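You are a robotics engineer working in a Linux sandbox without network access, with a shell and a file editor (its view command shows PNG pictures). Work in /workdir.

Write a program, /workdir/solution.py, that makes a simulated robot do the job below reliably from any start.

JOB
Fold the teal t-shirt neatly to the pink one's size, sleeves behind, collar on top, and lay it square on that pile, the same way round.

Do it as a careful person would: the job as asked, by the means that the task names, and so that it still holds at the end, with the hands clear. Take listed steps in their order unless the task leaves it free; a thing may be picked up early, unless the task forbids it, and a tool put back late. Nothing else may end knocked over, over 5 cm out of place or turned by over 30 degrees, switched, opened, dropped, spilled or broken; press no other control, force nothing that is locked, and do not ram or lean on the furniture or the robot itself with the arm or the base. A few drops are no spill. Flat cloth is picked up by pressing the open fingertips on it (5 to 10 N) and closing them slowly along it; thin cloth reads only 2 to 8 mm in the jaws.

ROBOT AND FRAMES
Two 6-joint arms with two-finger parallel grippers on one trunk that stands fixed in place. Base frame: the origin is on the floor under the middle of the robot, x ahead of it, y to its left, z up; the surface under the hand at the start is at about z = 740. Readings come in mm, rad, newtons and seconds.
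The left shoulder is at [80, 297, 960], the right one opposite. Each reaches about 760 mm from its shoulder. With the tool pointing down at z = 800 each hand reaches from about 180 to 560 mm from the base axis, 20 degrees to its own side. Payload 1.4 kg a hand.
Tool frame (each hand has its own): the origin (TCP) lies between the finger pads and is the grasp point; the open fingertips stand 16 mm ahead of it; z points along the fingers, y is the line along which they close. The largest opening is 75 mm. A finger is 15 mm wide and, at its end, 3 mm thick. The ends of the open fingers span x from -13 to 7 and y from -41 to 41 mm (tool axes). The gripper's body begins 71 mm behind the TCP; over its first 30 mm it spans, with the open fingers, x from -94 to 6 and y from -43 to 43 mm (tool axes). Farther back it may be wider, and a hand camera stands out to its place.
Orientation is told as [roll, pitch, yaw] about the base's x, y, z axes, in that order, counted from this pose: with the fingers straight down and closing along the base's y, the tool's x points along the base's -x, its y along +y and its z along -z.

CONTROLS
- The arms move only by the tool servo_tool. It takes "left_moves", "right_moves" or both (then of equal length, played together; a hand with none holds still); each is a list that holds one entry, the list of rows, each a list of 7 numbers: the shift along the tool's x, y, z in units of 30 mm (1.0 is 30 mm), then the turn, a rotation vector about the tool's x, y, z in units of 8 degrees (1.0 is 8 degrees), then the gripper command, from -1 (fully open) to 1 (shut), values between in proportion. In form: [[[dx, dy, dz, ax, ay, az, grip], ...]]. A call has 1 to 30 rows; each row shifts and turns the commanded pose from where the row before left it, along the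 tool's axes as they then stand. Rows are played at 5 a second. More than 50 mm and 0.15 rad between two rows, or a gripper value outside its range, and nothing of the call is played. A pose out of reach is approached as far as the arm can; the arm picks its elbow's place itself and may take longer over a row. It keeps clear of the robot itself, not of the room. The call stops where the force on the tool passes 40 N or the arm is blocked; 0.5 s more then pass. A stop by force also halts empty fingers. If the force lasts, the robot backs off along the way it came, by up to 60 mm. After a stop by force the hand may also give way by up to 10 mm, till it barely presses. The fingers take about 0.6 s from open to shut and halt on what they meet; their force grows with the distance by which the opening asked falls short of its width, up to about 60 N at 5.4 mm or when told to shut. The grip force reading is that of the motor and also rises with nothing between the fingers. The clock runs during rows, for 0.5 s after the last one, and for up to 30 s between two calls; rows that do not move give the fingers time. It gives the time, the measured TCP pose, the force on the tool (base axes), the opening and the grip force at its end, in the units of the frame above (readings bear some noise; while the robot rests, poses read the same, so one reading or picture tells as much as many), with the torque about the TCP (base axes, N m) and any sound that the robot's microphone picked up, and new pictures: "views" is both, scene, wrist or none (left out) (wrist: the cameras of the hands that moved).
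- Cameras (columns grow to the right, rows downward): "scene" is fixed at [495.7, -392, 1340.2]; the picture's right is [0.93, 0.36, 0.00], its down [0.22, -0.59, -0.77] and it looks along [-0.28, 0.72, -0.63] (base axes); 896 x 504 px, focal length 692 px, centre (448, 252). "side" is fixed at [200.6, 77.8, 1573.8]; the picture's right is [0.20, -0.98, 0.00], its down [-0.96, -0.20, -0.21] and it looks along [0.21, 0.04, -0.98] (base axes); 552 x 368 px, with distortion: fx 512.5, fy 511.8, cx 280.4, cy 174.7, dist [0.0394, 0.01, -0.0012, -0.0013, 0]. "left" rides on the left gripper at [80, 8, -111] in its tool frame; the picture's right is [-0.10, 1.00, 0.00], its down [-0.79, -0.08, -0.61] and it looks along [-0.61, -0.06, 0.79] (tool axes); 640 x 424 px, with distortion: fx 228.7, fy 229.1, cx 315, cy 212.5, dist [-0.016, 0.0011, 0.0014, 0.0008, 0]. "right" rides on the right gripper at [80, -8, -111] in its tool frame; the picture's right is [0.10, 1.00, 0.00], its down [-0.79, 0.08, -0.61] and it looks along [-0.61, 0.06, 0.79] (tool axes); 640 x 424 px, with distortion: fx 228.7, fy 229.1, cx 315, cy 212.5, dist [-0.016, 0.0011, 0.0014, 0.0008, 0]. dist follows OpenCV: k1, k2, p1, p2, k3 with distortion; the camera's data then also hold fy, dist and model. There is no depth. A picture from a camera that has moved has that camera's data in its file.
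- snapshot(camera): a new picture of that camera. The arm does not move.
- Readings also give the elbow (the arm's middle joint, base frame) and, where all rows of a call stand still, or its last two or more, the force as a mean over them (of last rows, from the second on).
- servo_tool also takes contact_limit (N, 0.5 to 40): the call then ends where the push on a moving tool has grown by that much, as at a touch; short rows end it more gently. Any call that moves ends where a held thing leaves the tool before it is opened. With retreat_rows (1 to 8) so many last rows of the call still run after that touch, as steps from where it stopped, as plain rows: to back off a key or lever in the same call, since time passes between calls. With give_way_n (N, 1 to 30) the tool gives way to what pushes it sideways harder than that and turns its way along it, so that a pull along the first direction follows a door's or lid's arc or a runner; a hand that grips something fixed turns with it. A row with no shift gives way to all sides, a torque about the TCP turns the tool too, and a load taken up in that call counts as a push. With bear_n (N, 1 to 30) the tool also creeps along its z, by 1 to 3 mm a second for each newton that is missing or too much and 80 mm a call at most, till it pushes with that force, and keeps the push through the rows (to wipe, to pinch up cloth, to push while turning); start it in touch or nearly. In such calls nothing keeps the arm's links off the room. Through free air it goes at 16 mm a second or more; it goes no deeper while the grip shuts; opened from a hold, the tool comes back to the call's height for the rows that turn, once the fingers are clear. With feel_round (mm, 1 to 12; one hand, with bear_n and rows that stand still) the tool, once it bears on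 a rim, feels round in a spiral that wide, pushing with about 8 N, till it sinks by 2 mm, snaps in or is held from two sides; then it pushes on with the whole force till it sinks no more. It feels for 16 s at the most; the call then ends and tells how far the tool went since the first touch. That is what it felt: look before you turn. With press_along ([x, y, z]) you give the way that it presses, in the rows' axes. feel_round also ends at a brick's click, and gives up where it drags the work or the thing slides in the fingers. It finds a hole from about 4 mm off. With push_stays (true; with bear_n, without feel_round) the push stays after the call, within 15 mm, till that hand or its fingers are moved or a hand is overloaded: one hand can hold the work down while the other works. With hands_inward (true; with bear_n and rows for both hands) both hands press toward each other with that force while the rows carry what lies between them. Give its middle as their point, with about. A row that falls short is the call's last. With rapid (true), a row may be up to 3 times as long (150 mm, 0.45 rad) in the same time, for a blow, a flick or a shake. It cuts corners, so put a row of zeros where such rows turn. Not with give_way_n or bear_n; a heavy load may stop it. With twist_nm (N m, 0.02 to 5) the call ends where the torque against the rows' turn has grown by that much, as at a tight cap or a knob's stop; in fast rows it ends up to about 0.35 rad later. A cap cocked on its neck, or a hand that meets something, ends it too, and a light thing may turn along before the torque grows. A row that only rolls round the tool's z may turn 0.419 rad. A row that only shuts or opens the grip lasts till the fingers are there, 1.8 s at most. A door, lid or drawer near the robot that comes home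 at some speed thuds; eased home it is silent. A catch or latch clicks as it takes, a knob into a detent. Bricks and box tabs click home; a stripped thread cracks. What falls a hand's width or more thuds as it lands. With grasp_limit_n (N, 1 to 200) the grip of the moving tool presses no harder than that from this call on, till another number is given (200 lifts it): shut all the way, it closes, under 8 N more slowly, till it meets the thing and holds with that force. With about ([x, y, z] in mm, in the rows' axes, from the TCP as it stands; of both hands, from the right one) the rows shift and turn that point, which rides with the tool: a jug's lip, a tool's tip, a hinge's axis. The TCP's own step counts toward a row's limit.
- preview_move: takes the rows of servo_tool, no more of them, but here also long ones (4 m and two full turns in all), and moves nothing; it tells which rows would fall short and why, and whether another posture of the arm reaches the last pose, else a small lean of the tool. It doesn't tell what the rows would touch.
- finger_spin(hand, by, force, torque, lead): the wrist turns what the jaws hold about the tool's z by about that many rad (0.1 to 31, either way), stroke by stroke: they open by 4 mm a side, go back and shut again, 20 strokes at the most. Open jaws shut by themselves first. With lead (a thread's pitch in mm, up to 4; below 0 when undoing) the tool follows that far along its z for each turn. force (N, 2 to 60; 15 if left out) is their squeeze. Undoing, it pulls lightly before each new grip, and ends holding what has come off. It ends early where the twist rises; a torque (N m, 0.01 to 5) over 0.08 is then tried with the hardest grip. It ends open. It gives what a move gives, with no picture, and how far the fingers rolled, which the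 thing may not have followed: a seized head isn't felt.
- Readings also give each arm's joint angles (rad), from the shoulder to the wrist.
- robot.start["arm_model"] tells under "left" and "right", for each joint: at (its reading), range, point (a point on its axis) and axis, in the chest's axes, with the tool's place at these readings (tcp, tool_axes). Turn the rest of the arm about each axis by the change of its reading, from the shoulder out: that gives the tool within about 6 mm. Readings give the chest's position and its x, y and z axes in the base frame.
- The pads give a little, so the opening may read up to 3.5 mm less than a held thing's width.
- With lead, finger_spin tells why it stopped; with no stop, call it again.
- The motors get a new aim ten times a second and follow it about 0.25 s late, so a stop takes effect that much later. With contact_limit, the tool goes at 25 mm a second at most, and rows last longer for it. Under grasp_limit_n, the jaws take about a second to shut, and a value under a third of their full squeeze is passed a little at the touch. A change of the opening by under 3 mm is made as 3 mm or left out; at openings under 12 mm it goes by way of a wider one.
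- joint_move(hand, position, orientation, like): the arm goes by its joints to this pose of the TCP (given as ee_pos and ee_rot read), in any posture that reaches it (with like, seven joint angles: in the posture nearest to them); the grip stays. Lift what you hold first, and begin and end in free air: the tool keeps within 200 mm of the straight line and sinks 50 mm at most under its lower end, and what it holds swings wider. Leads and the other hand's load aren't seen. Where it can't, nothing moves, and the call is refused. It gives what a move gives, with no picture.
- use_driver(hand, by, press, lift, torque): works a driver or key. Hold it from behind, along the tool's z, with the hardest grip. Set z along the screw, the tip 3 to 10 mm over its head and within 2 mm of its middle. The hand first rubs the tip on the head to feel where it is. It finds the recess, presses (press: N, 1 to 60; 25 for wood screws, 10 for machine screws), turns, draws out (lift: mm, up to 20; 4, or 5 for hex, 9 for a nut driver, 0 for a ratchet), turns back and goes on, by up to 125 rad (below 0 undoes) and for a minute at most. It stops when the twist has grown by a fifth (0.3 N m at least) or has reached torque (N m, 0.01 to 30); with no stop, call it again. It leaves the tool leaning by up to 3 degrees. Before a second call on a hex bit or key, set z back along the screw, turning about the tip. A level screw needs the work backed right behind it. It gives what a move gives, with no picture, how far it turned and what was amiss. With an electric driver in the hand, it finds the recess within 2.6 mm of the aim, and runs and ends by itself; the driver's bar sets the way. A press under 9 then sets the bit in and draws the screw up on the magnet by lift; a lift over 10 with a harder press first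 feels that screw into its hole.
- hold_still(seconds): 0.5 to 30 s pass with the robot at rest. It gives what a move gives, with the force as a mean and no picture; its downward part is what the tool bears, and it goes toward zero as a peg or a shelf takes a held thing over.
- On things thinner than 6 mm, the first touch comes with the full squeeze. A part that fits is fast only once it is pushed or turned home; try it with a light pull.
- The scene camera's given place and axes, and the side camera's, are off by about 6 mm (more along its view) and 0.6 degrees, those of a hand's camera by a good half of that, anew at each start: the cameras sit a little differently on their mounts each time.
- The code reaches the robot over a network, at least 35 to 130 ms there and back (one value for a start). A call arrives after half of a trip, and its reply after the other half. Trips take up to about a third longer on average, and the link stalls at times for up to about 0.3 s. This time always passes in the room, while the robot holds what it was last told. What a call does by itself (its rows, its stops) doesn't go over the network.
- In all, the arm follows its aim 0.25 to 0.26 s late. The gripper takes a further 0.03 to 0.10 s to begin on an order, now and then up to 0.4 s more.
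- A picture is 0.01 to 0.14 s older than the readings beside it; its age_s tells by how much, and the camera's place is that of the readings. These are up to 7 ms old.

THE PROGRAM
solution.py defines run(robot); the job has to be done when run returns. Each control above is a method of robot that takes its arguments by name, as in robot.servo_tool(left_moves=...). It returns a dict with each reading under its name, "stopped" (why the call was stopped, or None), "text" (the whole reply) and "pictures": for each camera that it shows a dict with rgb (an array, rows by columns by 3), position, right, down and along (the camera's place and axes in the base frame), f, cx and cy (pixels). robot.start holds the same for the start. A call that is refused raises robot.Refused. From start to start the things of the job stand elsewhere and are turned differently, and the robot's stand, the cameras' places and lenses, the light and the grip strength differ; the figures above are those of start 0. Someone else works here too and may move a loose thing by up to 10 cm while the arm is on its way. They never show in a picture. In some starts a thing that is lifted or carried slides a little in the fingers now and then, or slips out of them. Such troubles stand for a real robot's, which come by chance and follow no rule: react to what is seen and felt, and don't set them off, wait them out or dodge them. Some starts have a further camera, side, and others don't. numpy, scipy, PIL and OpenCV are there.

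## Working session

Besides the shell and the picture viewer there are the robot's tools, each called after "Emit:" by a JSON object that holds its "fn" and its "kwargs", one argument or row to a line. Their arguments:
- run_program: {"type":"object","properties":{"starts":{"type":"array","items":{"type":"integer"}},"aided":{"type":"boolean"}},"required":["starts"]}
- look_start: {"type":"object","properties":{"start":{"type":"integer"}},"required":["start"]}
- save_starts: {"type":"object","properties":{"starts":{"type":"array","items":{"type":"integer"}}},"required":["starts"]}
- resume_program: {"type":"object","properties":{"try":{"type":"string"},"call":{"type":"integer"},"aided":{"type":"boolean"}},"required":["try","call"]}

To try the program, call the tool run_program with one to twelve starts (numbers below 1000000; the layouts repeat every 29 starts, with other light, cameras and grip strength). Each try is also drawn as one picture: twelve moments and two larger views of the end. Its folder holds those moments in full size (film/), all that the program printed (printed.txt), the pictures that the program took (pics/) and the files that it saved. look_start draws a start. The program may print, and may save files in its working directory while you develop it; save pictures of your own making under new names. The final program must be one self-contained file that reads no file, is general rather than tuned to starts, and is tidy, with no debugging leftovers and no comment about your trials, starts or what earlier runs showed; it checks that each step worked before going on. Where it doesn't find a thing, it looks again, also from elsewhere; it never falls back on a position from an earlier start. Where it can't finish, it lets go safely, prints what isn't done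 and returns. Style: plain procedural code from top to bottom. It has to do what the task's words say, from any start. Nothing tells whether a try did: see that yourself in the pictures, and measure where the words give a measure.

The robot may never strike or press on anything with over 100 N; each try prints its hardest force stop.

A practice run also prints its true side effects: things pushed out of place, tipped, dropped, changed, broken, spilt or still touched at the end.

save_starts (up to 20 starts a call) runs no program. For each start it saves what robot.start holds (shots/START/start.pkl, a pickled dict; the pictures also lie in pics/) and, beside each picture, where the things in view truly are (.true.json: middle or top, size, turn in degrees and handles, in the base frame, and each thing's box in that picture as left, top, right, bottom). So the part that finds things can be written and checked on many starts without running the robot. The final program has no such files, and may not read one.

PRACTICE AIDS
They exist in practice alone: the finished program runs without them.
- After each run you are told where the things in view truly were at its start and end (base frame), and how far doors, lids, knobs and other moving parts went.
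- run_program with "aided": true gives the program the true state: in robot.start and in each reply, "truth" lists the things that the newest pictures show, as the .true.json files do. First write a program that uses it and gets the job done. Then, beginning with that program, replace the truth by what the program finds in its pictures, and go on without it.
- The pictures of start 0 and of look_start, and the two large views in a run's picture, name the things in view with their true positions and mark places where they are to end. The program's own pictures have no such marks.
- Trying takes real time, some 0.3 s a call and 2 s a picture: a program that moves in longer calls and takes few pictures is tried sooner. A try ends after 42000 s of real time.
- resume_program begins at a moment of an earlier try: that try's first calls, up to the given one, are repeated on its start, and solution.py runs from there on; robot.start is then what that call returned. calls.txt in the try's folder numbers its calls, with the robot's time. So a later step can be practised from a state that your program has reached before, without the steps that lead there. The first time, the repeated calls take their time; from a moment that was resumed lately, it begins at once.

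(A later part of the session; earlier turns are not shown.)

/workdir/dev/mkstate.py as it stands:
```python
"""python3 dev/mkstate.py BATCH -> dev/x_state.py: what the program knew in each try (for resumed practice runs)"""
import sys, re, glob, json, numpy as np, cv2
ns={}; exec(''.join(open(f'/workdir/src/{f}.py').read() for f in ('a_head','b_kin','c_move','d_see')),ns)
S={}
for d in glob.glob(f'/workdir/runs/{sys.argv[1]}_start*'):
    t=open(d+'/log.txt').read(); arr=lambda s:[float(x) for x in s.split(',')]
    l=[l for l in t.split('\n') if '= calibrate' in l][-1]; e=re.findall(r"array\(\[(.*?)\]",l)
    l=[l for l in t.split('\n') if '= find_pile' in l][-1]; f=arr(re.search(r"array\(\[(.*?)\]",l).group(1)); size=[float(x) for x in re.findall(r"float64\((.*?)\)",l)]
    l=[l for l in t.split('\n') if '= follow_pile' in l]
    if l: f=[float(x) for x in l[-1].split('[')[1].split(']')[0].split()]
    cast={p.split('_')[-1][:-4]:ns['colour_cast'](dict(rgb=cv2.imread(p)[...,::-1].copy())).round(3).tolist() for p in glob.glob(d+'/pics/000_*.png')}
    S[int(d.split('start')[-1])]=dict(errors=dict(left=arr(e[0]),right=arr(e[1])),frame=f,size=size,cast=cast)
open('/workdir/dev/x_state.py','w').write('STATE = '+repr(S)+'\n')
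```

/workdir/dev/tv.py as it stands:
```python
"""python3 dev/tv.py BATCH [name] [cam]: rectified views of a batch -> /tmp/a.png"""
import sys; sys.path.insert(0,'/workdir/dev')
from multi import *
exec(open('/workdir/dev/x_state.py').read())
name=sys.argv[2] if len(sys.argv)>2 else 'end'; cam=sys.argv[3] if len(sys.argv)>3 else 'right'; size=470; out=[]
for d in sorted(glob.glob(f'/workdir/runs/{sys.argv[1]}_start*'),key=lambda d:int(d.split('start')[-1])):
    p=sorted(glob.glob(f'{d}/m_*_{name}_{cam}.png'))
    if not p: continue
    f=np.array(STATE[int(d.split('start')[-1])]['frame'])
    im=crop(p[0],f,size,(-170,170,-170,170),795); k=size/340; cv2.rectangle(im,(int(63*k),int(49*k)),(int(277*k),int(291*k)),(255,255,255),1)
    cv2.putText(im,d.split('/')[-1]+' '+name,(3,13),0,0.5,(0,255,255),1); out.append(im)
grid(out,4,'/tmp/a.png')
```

Emit:
{"fn": "run_program", "kwargs": {
  "starts": [34,35,38,27,28,13,44,67,56,43,12,1],
  "aided": true
}}

```text
start 34: the program ran to its end; ended at 173 s after 99 calls; force stops 0; side effects: none; picture: runs/031_start34/film.png
truly, at the start (base frame, mm): teal t-shirt middle [447.0, 95.0, 742.0], its own corners (two of the hem, then the upper outer ends) [[187.0, 277.0, 742.0], [187.0, -87.0, 743.0], [574.0, -180.0, 743.0], [574.0, 369.0, 743.0]], the middle of its top edge [671.0, 95.0, 742.0], 100% lying open; folded pink t-shirt middle [339.0, -323.0, 771.0], turned -100.0 degrees; folded grey t-shirt middle [337.0, -326.0, 750.0], turned -103.0 degrees
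truly, at the end (base frame, mm): teal t-shirt middle [328.0, -322.0, 794.0], its own corners (two of the hem, then the upper outer ends) [[450.0, -270.0, 783.0], [436.0, -353.0, 783.0], [340.0, -275.0, 782.0], [360.0, -325.0, 786.0]], the middle of its top edge [439.0, -340.0, 789.0], 28% lying open; folded pink t-shirt middle [339.0, -323.0, 771.0], turned -100.0 degrees; folded grey t-shirt middle [337.0, -326.0, 750.0], turned -103.0 degrees
truly, parts that move: white card box inner wall turns from 90 (shut) to 0 (open) degrees: 0 at the start, 0 to 0 on the way, 0 at the end; white card box wall top turns from 90 (shut) to 0 (open) degrees: 0 at the start, 0 to 0 on the way, 0 at the end; white card box right front ear turns from 90 (shut) to 0 (open) degrees: 0 at the start, 0 to 0 on the way, 0 at the end; white card box front wall turns from 90 (shut) to 0 (open) degrees: -0 at the start, -0 to -0 on the way, -0 at the end; white card box left front ear turns from 90 (shut) to 0 (open) degrees: 0 at the start, 0 to 0 on the way, 0 at the end; white card box right side turns from 90 (shut) to 0 (open) degrees: 0 at the start, 0 to 0 on the way, 0 at the end; white card box left side turns from 90 (shut) to 0 (open) degrees: 0 at the start, 0 to 0 on the way, 0 at the end; white card box right back ear turns from 90 (shut) to 0 (open) degrees: 0 at the start, 0 to 0 on the way, 0 at the end
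Its far, left, near and right edges lie 6, 2, 2 and 4 mm beyond those of the pink shirt; its collar is -8 mm off the middle.
Done: the teal t-shirt lies folded on the pile.

start 35: the program ran to its end; ended at 167 s after 97 calls; force stops 0; side effects: none; picture: runs/031_start35/film.png
truly, at the start (base frame, mm): teal t-shirt middle [450.0, 137.0, 742.0], its own corners (two of the hem, then the upper outer ends) [[204.0, 338.0, 742.0], [178.0, -25.0, 743.0], [556.0, -146.0, 743.0], [596.0, 402.0, 743.0]], the middle of its top edge [673.0, 121.0, 742.0], 100% lying open; folded pink t-shirt middle [360.0, -296.0, 771.0], turned -100.0 degrees; folded grey t-shirt middle [358.0, -299.0, 750.0], turned -102.0 degrees
truly, at the end (base frame, mm): teal t-shirt middle [337.0, -298.0, 794.0], its own corners (two of the hem, then the upper outer ends) [[469.0, -247.0, 783.0], [429.0, -317.0, 783.0], [334.0, -245.0, 782.0], [367.0, -312.0, 787.0]], the middle of its top edge [455.0, -323.0, 793.0], 27% lying open; folded pink t-shirt middle [360.0, -296.0, 771.0], turned -100.0 degrees; folded grey t-shirt middle [358.0, -299.0, 750.0], turned -102.0 degrees
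truly, parts that move: white card box inner wall turns from 90 (shut) to 0 (open) degrees: 0 at the start, 0 to 0 on the way, 0 at the end; white card box wall top turns from 90 (shut) to 0 (open) degrees: 0 at the start, 0 to 0 on the way, 0 at the end; white card box right front ear turns from 90 (shut) to 0 (open) degrees: 0 at the start, 0 to 0 on the way, 0 at the end; white card box front wall turns from 90 (shut) to 0 (open) degrees: -0 at the start, -0 to -0 on the way, -0 at the end; white card box left front ear turns from 90 (shut) to 0 (open) degrees: 0 at the start, 0 to 0 on the way, 0 at the end; white card box right side turns from 90 (shut) to 0 (open) degrees: 0 at the start, 0 to 0 on the way, 0 at the end; white card box left side turns from 90 (shut) to 0 (open) degrees: 0 at the start, 0 to 0 on the way, 0 at the end; white card box back wall turns from 90 (shut) to 0 (open) degrees: -0 at the start, -0 to -0 on the way, -0 at the end
Its far, left, near and right edges lie -6, -4, 13 and 11 mm beyond those of the pink shirt; its collar is -21 mm off the middle.
Done: the teal t-shirt lies folded on the pile.

start 38: the program ran to its end; ended at 160 s after 97 calls; force stops 0; side effects: none; picture: runs/031_start38/film.png
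truly, at the start (base frame, mm): teal t-shirt middle [485.0, 134.0, 742.0], its own corners (two of the hem, then the upper outer ends) [[212.0, 296.0, 742.0], [240.0, -68.0, 743.0], [632.0, -130.0, 743.0], [591.0, 417.0, 743.0]], the middle of its top edge [708.0, 150.0, 742.0], 100% lying open; folded pink t-shirt middle [391.0, -295.0, 771.0], turned -102.0 degrees; folded grey t-shirt middle [389.0, -296.0, 750.0], turned -105.0 degrees
truly, at the end (base frame, mm): teal t-shirt middle [373.0, -301.0, 793.0], its own corners (two of the hem, then the upper outer ends) [[485.0, -272.0, 783.0], [449.0, -328.0, 783.0], [354.0, -277.0, 782.0], [406.0, -322.0, 785.0]], the middle of its top edge [489.0, -322.0, 783.0], 30% lying open; folded pink t-shirt middle [391.0, -295.0, 771.0], turned -102.0 degrees; folded grey t-shirt middle [389.0, -296.0, 750.0], turned -105.0 degrees
truly, parts that move: white card box right front ear turns from 90 (shut) to 0 (open) degrees: 0 at the start, 0 to 0 on the way, 0 at the end; white card box inner wall turns from 90 (shut) to 0 (open) degrees: 0 at the start, 0 to 0 on the way, 0 at the end; white card box wall top turns from 90 (shut) to 0 (open) degrees: 0 at the start, 0 to 0 on the way, 0 at the end; white card box front wall turns from 90 (shut) to 0 (open) degrees: -0 at the start, -0 to -0 on the way, -0 at the end; white card box right side turns from 90 (shut) to 0 (open) degrees: 0 at the start, 0 to 0 on the way, 0 at the end; white card box left front ear turns from 90 (shut) to 0 (open) degrees: 0 at the start, 0 to 0 on the way, 0 at the end; white card box left side turns from 90 (shut) to 0 (open) degrees: 0 at the start, 0 to 0 on the way, 0 at the end; white card box right back ear turns from 90 (shut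) to 0 (open) degrees: 0 at the start, 0 to 0 on the way, 0 at the end
Its far, left, near and right edges lie 0, 6, 4 and 19 mm beyond those of the pink shirt; its collar is -3 mm off the middle.
Not done: it is not of the pink shirt's size.

start 27: the program ran to its end; ended at 175 s after 97 calls; force stops 0; side effects: none; picture: runs/031_start27/film.png
truly, at the start (base frame, mm): teal t-shirt middle [545.0, 167.0, 742.0], its own corners (two of the hem, then the upper outer ends) [[285.0, 349.0, 742.0], [285.0, -15.0, 743.0], [672.0, -108.0, 742.0], [672.0, 441.0, 743.0]], the middle of its top edge [769.0, 167.0, 742.0], 100% lying open; folded pink t-shirt middle [463.0, -305.0, 771.0], turned -89.0 degrees; folded grey t-shirt middle [460.0, -301.0, 750.0], turned -92.0 degrees
truly, at the end (base frame, mm): teal t-shirt middle [451.0, -313.0, 792.0], its own corners (two of the hem, then the upper outer ends) [[565.0, -268.0, 783.0], [528.0, -325.0, 783.0], [421.0, -305.0, 783.0], [495.0, -295.0, 786.0]], the middle of its top edge [574.0, -305.0, 797.0], 31% lying open; folded pink t-shirt middle [463.0, -305.0, 771.0], turned -89.0 degrees; folded grey t-shirt middle [460.0, -301.0, 750.0], turned -92.0 degrees; white card box inner wall middle [413.0, -438.0, 741.0], turned to 0.0 degrees (shut 90.0, open 0.0)
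truly, parts that move: white card box inner wall turns from 90 (shut) to 0 (open) degrees: 0 at the start, 0 to 0 on the way, 0 at the end; white card box right front ear turns from 90 (shut) to 0 (open) degrees: 0 at the start, 0 to 0 on the way, -0 at the end; white card box wall top turns from 90 (shut) to 0 (open) degrees: 0 at the start, 0 to 0 on the way, 0 at the end; white card box right side turns from 90 (shut) to 0 (open) degrees: 0 at the start, 0 to 0 on the way, -0 at the end; white card box front wall turns from 90 (shut) to 0 (open) degrees: -0 at the start, -0 to -0 on the way, -0 at the end; white card box right back ear turns from 90 (shut) to 0 (open) degrees: 0 at the start, 0 to 0 on the way, -0 at the end; white card box left front ear turns from 90 (shut) to 0 (open) degrees: 0 at the start, 0 to 0 on the way, -0 at the end; white card box back wall turns from 90 (shut) to 0 (open) degrees: -0 at the start, -0 to -0 on the way, -0 at the end
Its far, left, near and right edges lie 15, 4, 0 and 26 mm beyond those of the pink shirt; its collar is -1 mm off the middle.
Not done: it is not of the pink shirt's size; it is not square on the pile.

start 28: the program ran to its end; ended at 178 s after 98 calls; force stops 0; side effects: none; picture: runs/031_start28/film.png
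truly, at the start (base frame, mm): teal t-shirt middle [492.0, 179.0, 742.0], its own corners (two of the hem, then the upper outer ends) [[234.0, 363.0, 742.0], [231.0, -1.0, 743.0], [616.0, -97.0, 743.0], [621.0, 452.0, 743.0]], the middle of its top edge [716.0, 177.0, 742.0], 100% lying open; folded pink t-shirt middle [460.0, -272.0, 771.0], turned -91.0 degrees; folded grey t-shirt middle [457.0, -270.0, 750.0], turned -93.0 degrees
truly, at the end (base frame, mm): teal t-shirt middle [454.0, -268.0, 795.0], its own corners (two of the hem, then the upper outer ends) [[568.0, -183.0, 783.0], [545.0, -259.0, 783.0], [452.0, -217.0, 782.0], [483.0, -253.0, 786.0]], the middle of its top edge [547.0, -250.0, 789.0], 26% lying open; folded pink t-shirt middle [460.0, -272.0, 771.0], turned -91.0 degrees; folded grey t-shirt middle [457.0, -270.0, 750.0], turned -93.0 degrees; white card box inner wall middle [363.0, -438.0, 741.0], turned to 0.0 degrees (shut 90.0, open 0.0)
truly, parts that move: white card box inner wall turns from 90 (shut) to 0 (open) degrees: 0 at the start, 0 to 0 on the way, 0 at the end; white card box right front ear turns from 90 (shut) to 0 (open) degrees: 0 at the start, 0 to 0 on the way, 0 at the end; white card box wall top turns from 90 (shut) to 0 (open) degrees: 0 at the start, 0 to 0 on the way, 0 at the end; white card box front wall turns from 90 (shut) to 0 (open) degrees: -0 at the start, -0 to -0 on the way, -0 at the end; white card box right side turns from 90 (shut) to 0 (open) degrees: 0 at the start, 0 to 0 on the way, 0 at the end; white card box left front ear turns from 90 (shut) to 0 (open) degrees: 0 at the start, 0 to 0 on the way, 0 at the end; white card box right back ear turns from 90 (shut) to 0 (open) degrees: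 0 at the start, 0 to 0 on the way, 0 at the end; white card box left side turns from 90 (shut) to 0 (open) degrees: 0 at the start, 0 to 0 on the way, 0 at the end
Its far, left, near and right edges lie 0, 1, 2 and 10 mm beyond those of the pink shirt; its collar is -24 mm off the middle.
Done: the teal t-shirt lies folded on the pile.

start 13: the program ran to its end; ended at 167 s after 97 calls; force stops 0; side effects: none; picture: runs/031_start13/film.png
truly, at the start (base frame, mm): teal t-shirt middle [473.0, 185.0, 742.0], its own corners (two of the hem, then the upper outer ends) [[210.0, 363.0, 742.0], [217.0, -2.0, 743.0], [605.0, -87.0, 743.0], [595.0, 462.0, 743.0]], the middle of its top edge [697.0, 189.0, 742.0], 100% lying open; folded pink t-shirt middle [500.0, -288.0, 771.0], turned -84.0 degrees; folded grey t-shirt middle [500.0, -281.0, 750.0], turned -86.0 degrees
truly, at the end (base frame, mm): teal t-shirt middle [482.0, -288.0, 793.0], its own corners (two of the hem, then the upper outer ends) [[594.0, -196.0, 783.0], [567.0, -266.0, 783.0], [470.0, -234.0, 782.0], [523.0, -286.0, 794.0]], the middle of its top edge [599.0, -280.0, 784.0], 29% lying open; folded pink t-shirt middle [500.0, -288.0, 771.0], turned -84.0 degrees; folded grey t-shirt middle [500.0, -281.0, 750.0], turned -86.0 degrees; white card box inner wall middle [363.0, -438.0, 741.0], turned to 0.0 degrees (shut 90.0, open 0.0)
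truly, parts that move: white card box inner wall turns from 90 (shut) to 0 (open) degrees: 0 at the start, 0 to 0 on the way, 0 at the end; white card box right front ear turns from 90 (shut) to 0 (open) degrees: 0 at the start, 0 to 0 on the way, 0 at the end; white card box wall top turns from 90 (shut) to 0 (open) degrees: 0 at the start, 0 to 0 on the way, 0 at the end; white card box front wall turns from 90 (shut) to 0 (open) degrees: -0 at the start, -0 to -0 on the way, -0 at the end; white card box right side turns from 90 (shut) to 0 (open) degrees: 0 at the start, 0 to 0 on the way, 0 at the end; white card box left front ear turns from 90 (shut) to 0 (open) degrees: 0 at the start, 0 to 0 on the way, 0 at the end; white card box right back ear turns from 90 (shut) to 0 (open) degrees: 0 at the start, 0 to 0 on the way, 0 at the end; white card box left side turns from 90 (shut) to 0 (open) degrees: 0 at the start, 0 to 0 on the way, 0 at the end
Its far, left, near and right edges lie -1, 6, 12 and 10 mm beyond those of the pink shirt; its collar is -15 mm off the middle.
Done: the teal t-shirt lies folded on the pile.

start 44: the program ran to its end; ended at 176 s after 98 calls; force stops 0; side effects: none; picture: runs/031_start44/film.png
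truly, at the start (base frame, mm): teal t-shirt middle [434.0, 184.0, 742.0], its own corners (two of the hem, then the upper outer ends) [[174.0, 366.0, 742.0], [175.0, 1.0, 743.0], [561.0, -90.0, 743.0], [561.0, 458.0, 743.0]], the middle of its top edge [658.0, 184.0, 742.0], 100% lying open; folded pink t-shirt middle [359.0, -287.0, 771.0], turned -97.0 degrees; folded grey t-shirt middle [356.0, -289.0, 750.0], turned -99.0 degrees
truly, at the end (base frame, mm): teal t-shirt middle [343.0, -291.0, 793.0], its own corners (two of the hem, then the upper outer ends) [[472.0, -240.0, 783.0], [444.0, -308.0, 783.0], [321.0, -244.0, 782.0], [383.0, -292.0, 782.0]], the middle of its top edge [457.0, -308.0, 794.0], 28% lying open; folded pink t-shirt middle [359.0, -287.0, 771.0], turned -97.0 degrees; folded grey t-shirt middle [356.0, -289.0, 750.0], turned -99.0 degrees; white card box inner wall middle [313.0, -438.0, 741.0], turned to 0.0 degrees (shut 90.0, open 0.0)
truly, parts that move: white card box inner wall turns from 90 (shut) to 0 (open) degrees: 0 at the start, 0 to 0 on the way, 0 at the end; white card box wall top turns from 90 (shut) to 0 (open) degrees: 0 at the start, 0 to 0 on the way, 0 at the end; white card box right front ear turns from 90 (shut) to 0 (open) degrees: 0 at the start, 0 to 0 on the way, 0 at the end; white card box front wall turns from 90 (shut) to 0 (open) degrees: -0 at the start, -0 to -0 on the way, -0 at the end; white card box right side turns from 90 (shut) to 0 (open) degrees: 0 at the start, 0 to 0 on the way, 0 at the end; white card box left front ear turns from 90 (shut) to 0 (open) degrees: 0 at the start, 0 to 0 on the way, 0 at the end; white card box left side turns from 90 (shut) to 0 (open) degrees: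 0 at the start, 0 to 0 on the way, 0 at the end; white card box right back ear turns from 90 (shut) to 0 (open) degrees: 0 at the start, 0 to 0 on the way, 0 at the end
Its far, left, near and right edges lie 0, 3, 4 and 11 mm beyond those of the pink shirt; its collar is -17 mm off the middle.
Done: the teal t-shirt lies folded on the pile.

start 67: the program ran to its end; ended at 173 s after 98 calls; force stops 0; side effects: none; picture: runs/031_start67/film.png
truly, at the start (base frame, mm): teal t-shirt middle [485.0, 133.0, 742.0], its own corners (two of the hem, then the upper outer ends) [[212.0, 296.0, 742.0], [240.0, -68.0, 743.0], [632.0, -131.0, 743.0], [591.0, 417.0, 743.0]], the middle of its top edge [708.0, 150.0, 742.0], 100% lying open; folded pink t-shirt middle [391.0, -296.0, 771.0], turned -102.0 degrees; folded grey t-shirt middle [389.0, -296.0, 750.0], turned -105.0 degrees
truly, at the end (base frame, mm): teal t-shirt middle [370.0, -296.0, 793.0], its own corners (two of the hem, then the upper outer ends) [[475.0, -301.0, 783.0], [427.0, -286.0, 783.0], [369.0, -239.0, 782.0], [417.0, -310.0, 788.0]], the middle of its top edge [501.0, -321.0, 786.0], 30% lying open; folded pink t-shirt middle [391.0, -296.0, 771.0], turned -102.0 degrees; folded grey t-shirt middle [389.0, -296.0, 750.0], turned -105.0 degrees
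truly, parts that move: white card box right front ear turns from 90 (shut) to 0 (open) degrees: 0 at the start, 0 to 0 on the way, 0 at the end; white card box inner wall turns from 90 (shut) to 0 (open) degrees: 0 at the start, 0 to 0 on the way, 0 at the end; white card box wall top turns from 90 (shut) to 0 (open) degrees: 0 at the start, 0 to 0 on the way, 0 at the end; white card box front wall turns from 90 (shut) to 0 (open) degrees: -0 at the start, -0 to -0 on the way, -0 at the end; white card box left front ear turns from 90 (shut) to 0 (open) degrees: 0 at the start, 0 to 0 on the way, 0 at the end; white card box left side turns from 90 (shut) to 0 (open) degrees: 0 at the start, 0 to 0 on the way, 0 at the end; white card box left back ear turns from 90 (shut) to 0 (open) degrees: 0 at the start, 0 to 0 on the way, 0 at the end; white card box back wall turns from 90 (shut) to 0 (open) degrees: -0 at the start, -0 to -0 on the way, -0 at the end
Its far, left, near and right edges lie 17, 9, 18 and 9 mm beyond those of the pink shirt; its collar is -9 mm off the middle.
Not done: it is not of the pink shirt's size.

start 56: the program ran to its end; ended at 172 s after 98 calls; force stops 0; side effects: none; picture: runs/031_start56/film.png
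truly, at the start (base frame, mm): teal t-shirt middle [545.0, 167.0, 742.0], its own corners (two of the hem, then the upper outer ends) [[285.0, 349.0, 742.0], [285.0, -15.0, 743.0], [672.0, -108.0, 742.0], [672.0, 441.0, 743.0]], the middle of its top edge [769.0, 167.0, 742.0], 100% lying open; folded pink t-shirt middle [463.0, -305.0, 771.0], turned -89.0 degrees; folded grey t-shirt middle [460.0, -301.0, 750.0], turned -92.0 degrees
truly, at the end (base frame, mm): teal t-shirt middle [443.0, -300.0, 793.0], its own corners (two of the hem, then the upper outer ends) [[574.0, -225.0, 783.0], [528.0, -280.0, 783.0], [431.0, -226.0, 782.0], [486.0, -297.0, 797.0]], the middle of its top edge [560.0, -323.0, 791.0], 27% lying open; folded pink t-shirt middle [463.0, -305.0, 771.0], turned -89.0 degrees; folded grey t-shirt middle [460.0, -301.0, 750.0], turned -92.0 degrees
truly, parts that move: white card box inner wall turns from 90 (shut) to 0 (open) degrees: 0 at the start, 0 to 0 on the way, 0 at the end; white card box right front ear turns from 90 (shut) to 0 (open) degrees: 0 at the start, 0 to 0 on the way, 0 at the end; white card box wall top turns from 90 (shut) to 0 (open) degrees: 0 at the start, 0 to 0 on the way, 0 at the end; white card box right side turns from 90 (shut) to 0 (open) degrees: 0 at the start, 0 to 0 on the way, 0 at the end; white card box front wall turns from 90 (shut) to 0 (open) degrees: -0 at the start, -0 to -0 on the way, -0 at the end; white card box right back ear turns from 90 (shut) to 0 (open) degrees: 0 at the start, 0 to 0 on the way, 0 at the end; white card box left front ear turns from 90 (shut) to 0 (open) degrees: 0 at the start, 0 to 0 on the way, 0 at the end; white card box back wall turns from 90 (shut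) to 0 (open) degrees: -0 at the start, -0 to -0 on the way, -0 at the end
Its far, left, near and right edges lie -2, 9, 15 and -9 mm beyond those of the pink shirt; its collar is -22 mm off the middle.
Done: the teal t-shirt lies folded on the pile.

start 43: the program ran to its end; ended at 173 s after 97 calls; force stops 0; side effects: none; picture: runs/031_start43/film.png
truly, at the start (base frame, mm): teal t-shirt middle [472.0, 151.0, 742.0], its own corners (two of the hem, then the upper outer ends) [[218.0, 340.0, 742.0], [207.0, -24.0, 743.0], [591.0, -127.0, 743.0], [606.0, 421.0, 743.0]], the middle of its top edge [696.0, 144.0, 742.0], 100% lying open; folded pink t-shirt middle [374.0, -306.0, 771.0], turned -80.0 degrees; folded grey t-shirt middle [374.0, -296.0, 750.0], turned -83.0 degrees
truly, at the end (base frame, mm): teal t-shirt middle [366.0, -311.0, 792.0], its own corners (two of the hem, then the upper outer ends) [[461.0, -238.0, 783.0], [452.0, -308.0, 783.0], [343.0, -286.0, 782.0], [401.0, -281.0, 782.0]], the middle of its top edge [488.0, -283.0, 784.0], 30% lying open; folded pink t-shirt middle [374.0, -306.0, 771.0], turned -80.0 degrees; folded grey t-shirt middle [374.0, -296.0, 750.0], turned -83.0 degrees
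truly, parts that move: white card box inner wall turns from 90 (shut) to 0 (open) degrees: 0 at the start, 0 to 0 on the way, 0 at the end; white card box wall top turns from 90 (shut) to 0 (open) degrees: 0 at the start, 0 to 0 on the way, 0 at the end; white card box front wall turns from 90 (shut) to 0 (open) degrees: -0 at the start, -0 to -0 on the way, -0 at the end; white card box left front ear turns from 90 (shut) to 0 (open) degrees: 0 at the start, 0 to 0 on the way, 0 at the end; white card box left side turns from 90 (shut) to 0 (open) degrees: 0 at the start, 0 to 0 on the way, 0 at the end; white card box back wall turns from 90 (shut) to 0 (open) degrees: -0 at the start, -0 to -0 on the way, -0 at the end; white card box left back ear turns from 90 (shut) to 0 (open) degrees: 0 at the start, 0 to 0 on the way, 0 at the end; white card box right front ear turns from 90 (shut) to 0 (open) degrees: 0 at the start, 0 to 0 on the way, 0 at the end
Its far, left, near and right edges lie 14, 2, 0 and 23 mm beyond those of the pink shirt; its collar is -7 mm off the middle.
Not done: it is not of the pink shirt's size.

start 12: the program ran to its end; ended at 176 s after 102 calls; force stops 0; side effects: none; picture: runs/031_start12/film.png
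truly, at the start (base frame, mm): teal t-shirt middle [447.0, 95.0, 742.0], its own corners (two of the hem, then the upper outer ends) [[187.0, 277.0, 742.0], [187.0, -87.0, 743.0], [574.0, -179.0, 743.0], [574.0, 369.0, 743.0]], the middle of its top edge [671.0, 95.0, 742.0], 100% lying open; folded pink t-shirt middle [310.0, -289.0, 771.0], turned -90.0 degrees; folded grey t-shirt middle [308.0, -287.0, 750.0], turned -93.0 degrees
truly, at the end (base frame, mm): teal t-shirt middle [288.0, -291.0, 796.0], its own corners (two of the hem, then the upper outer ends) [[416.0, -198.0, 783.0], [388.0, -297.0, 783.0], [277.0, -245.0, 782.0], [347.0, -294.0, 782.0]], the middle of its top edge [395.0, -302.0, 796.0], 27% lying open; folded pink t-shirt middle [310.0, -289.0, 771.0], turned -90.0 degrees; folded grey t-shirt middle [308.0, -287.0, 750.0], turned -93.0 degrees
truly, parts that move: white card box inner wall turns from 90 (shut) to 0 (open) degrees: 0 at the start, 0 to 0 on the way, 0 at the end; white card box wall top turns from 90 (shut) to 0 (open) degrees: 0 at the start, 0 to 0 on the way, 0 at the end; white card box front wall turns from 90 (shut) to 0 (open) degrees: -0 at the start, -0 to -0 on the way, -0 at the end; white card box left front ear turns from 90 (shut) to 0 (open) degrees: 0 at the start, 0 to 0 on the way, 0 at the end; white card box left side turns from 90 (shut) to 0 (open) degrees: 0 at the start, 0 to 0 on the way, 0 at the end; white card box left back ear turns from 90 (shut) to 0 (open) degrees: 0 at the start, 0 to 0 on the way, 0 at the end; white card box right front ear turns from 90 (shut) to 0 (open) degrees: 0 at the start, 0 to 0 on the way, 0 at the end; white card box right side turns from 90 (shut) to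 0 (open) degrees: 0 at the start, 0 to 0 on the way, 0 at the end
Its far, left, near and right edges lie -8, 5, 32 and 10 mm beyond those of the pink shirt; its collar is -22 mm off the middle.
Not done: it is not square on the pile.

start 1: the program ran to its end; ended at 168 s after 97 calls; force stops 0; side effects: none; picture: runs/031_start1/film.png
truly, at the start (base frame, mm): teal t-shirt middle [432.0, 127.0, 742.0], its own corners (two of the hem, then the upper outer ends) [[169.0, 304.0, 742.0], [176.0, -61.0, 743.0], [564.0, -145.0, 743.0], [553.0, 404.0, 743.0]], the middle of its top edge [656.0, 132.0, 742.0], 100% lying open; folded pink t-shirt middle [324.0, -346.0, 771.0], turned -90.0 degrees; folded grey t-shirt middle [321.0, -343.0, 750.0], turned -92.0 degrees
truly, at the end (base frame, mm): teal t-shirt middle [317.0, -337.0, 797.0], its own corners (two of the hem, then the upper outer ends) [[423.0, -284.0, 783.0], [416.0, -342.0, 783.0], [311.0, -276.0, 782.0], [355.0, -315.0, 785.0]], the middle of its top edge [421.0, -338.0, 786.0], 25% lying open; folded pink t-shirt middle [324.0, -346.0, 771.0], turned -90.0 degrees; folded grey t-shirt middle [321.0, -343.0, 750.0], turned -92.0 degrees
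truly, parts that move: white card box inner wall turns from 90 (shut) to 0 (open) degrees: 0 at the start, 0 to 0 on the way, 0 at the end; white card box wall top turns from 90 (shut) to 0 (open) degrees: 0 at the start, 0 to 0 on the way, 0 at the end; white card box front wall turns from 90 (shut) to 0 (open) degrees: -0 at the start, -0 to -0 on the way, -0 at the end; white card box left front ear turns from 90 (shut) to 0 (open) degrees: 0 at the start, 0 to 0 on the way, 0 at the end; white card box left side turns from 90 (shut) to 0 (open) degrees: 0 at the start, 0 to 0 on the way, 0 at the end; white card box back wall turns from 90 (shut) to 0 (open) degrees: -0 at the start, -0 to -0 on the way, -0 at the end; white card box left back ear turns from 90 (shut) to 0 (open) degrees: 0 at the start, 0 to 0 on the way, 0 at the end; white card box right front ear turns from 90 (shut) to 0 (open) degrees: 0 at the start, 0 to 0 on the way, 0 at the end
Its far, left, near and right edges lie 6, 10, -7 and -10 mm beyond those of the pink shirt; its collar is -4 mm off the middle.
Done: the teal t-shirt lies folded on the pile.
```

```bash
cd /workdir; python3 dev/mkstate.py 031; python3 dev/tv.py 031 end; wc -l src/*
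```

```text
   62 src/a_head.py
  146 src/b_kin.py
   93 src/c_move.py
  219 src/d_see.py
  338 src/e_job.py
  858 total
```

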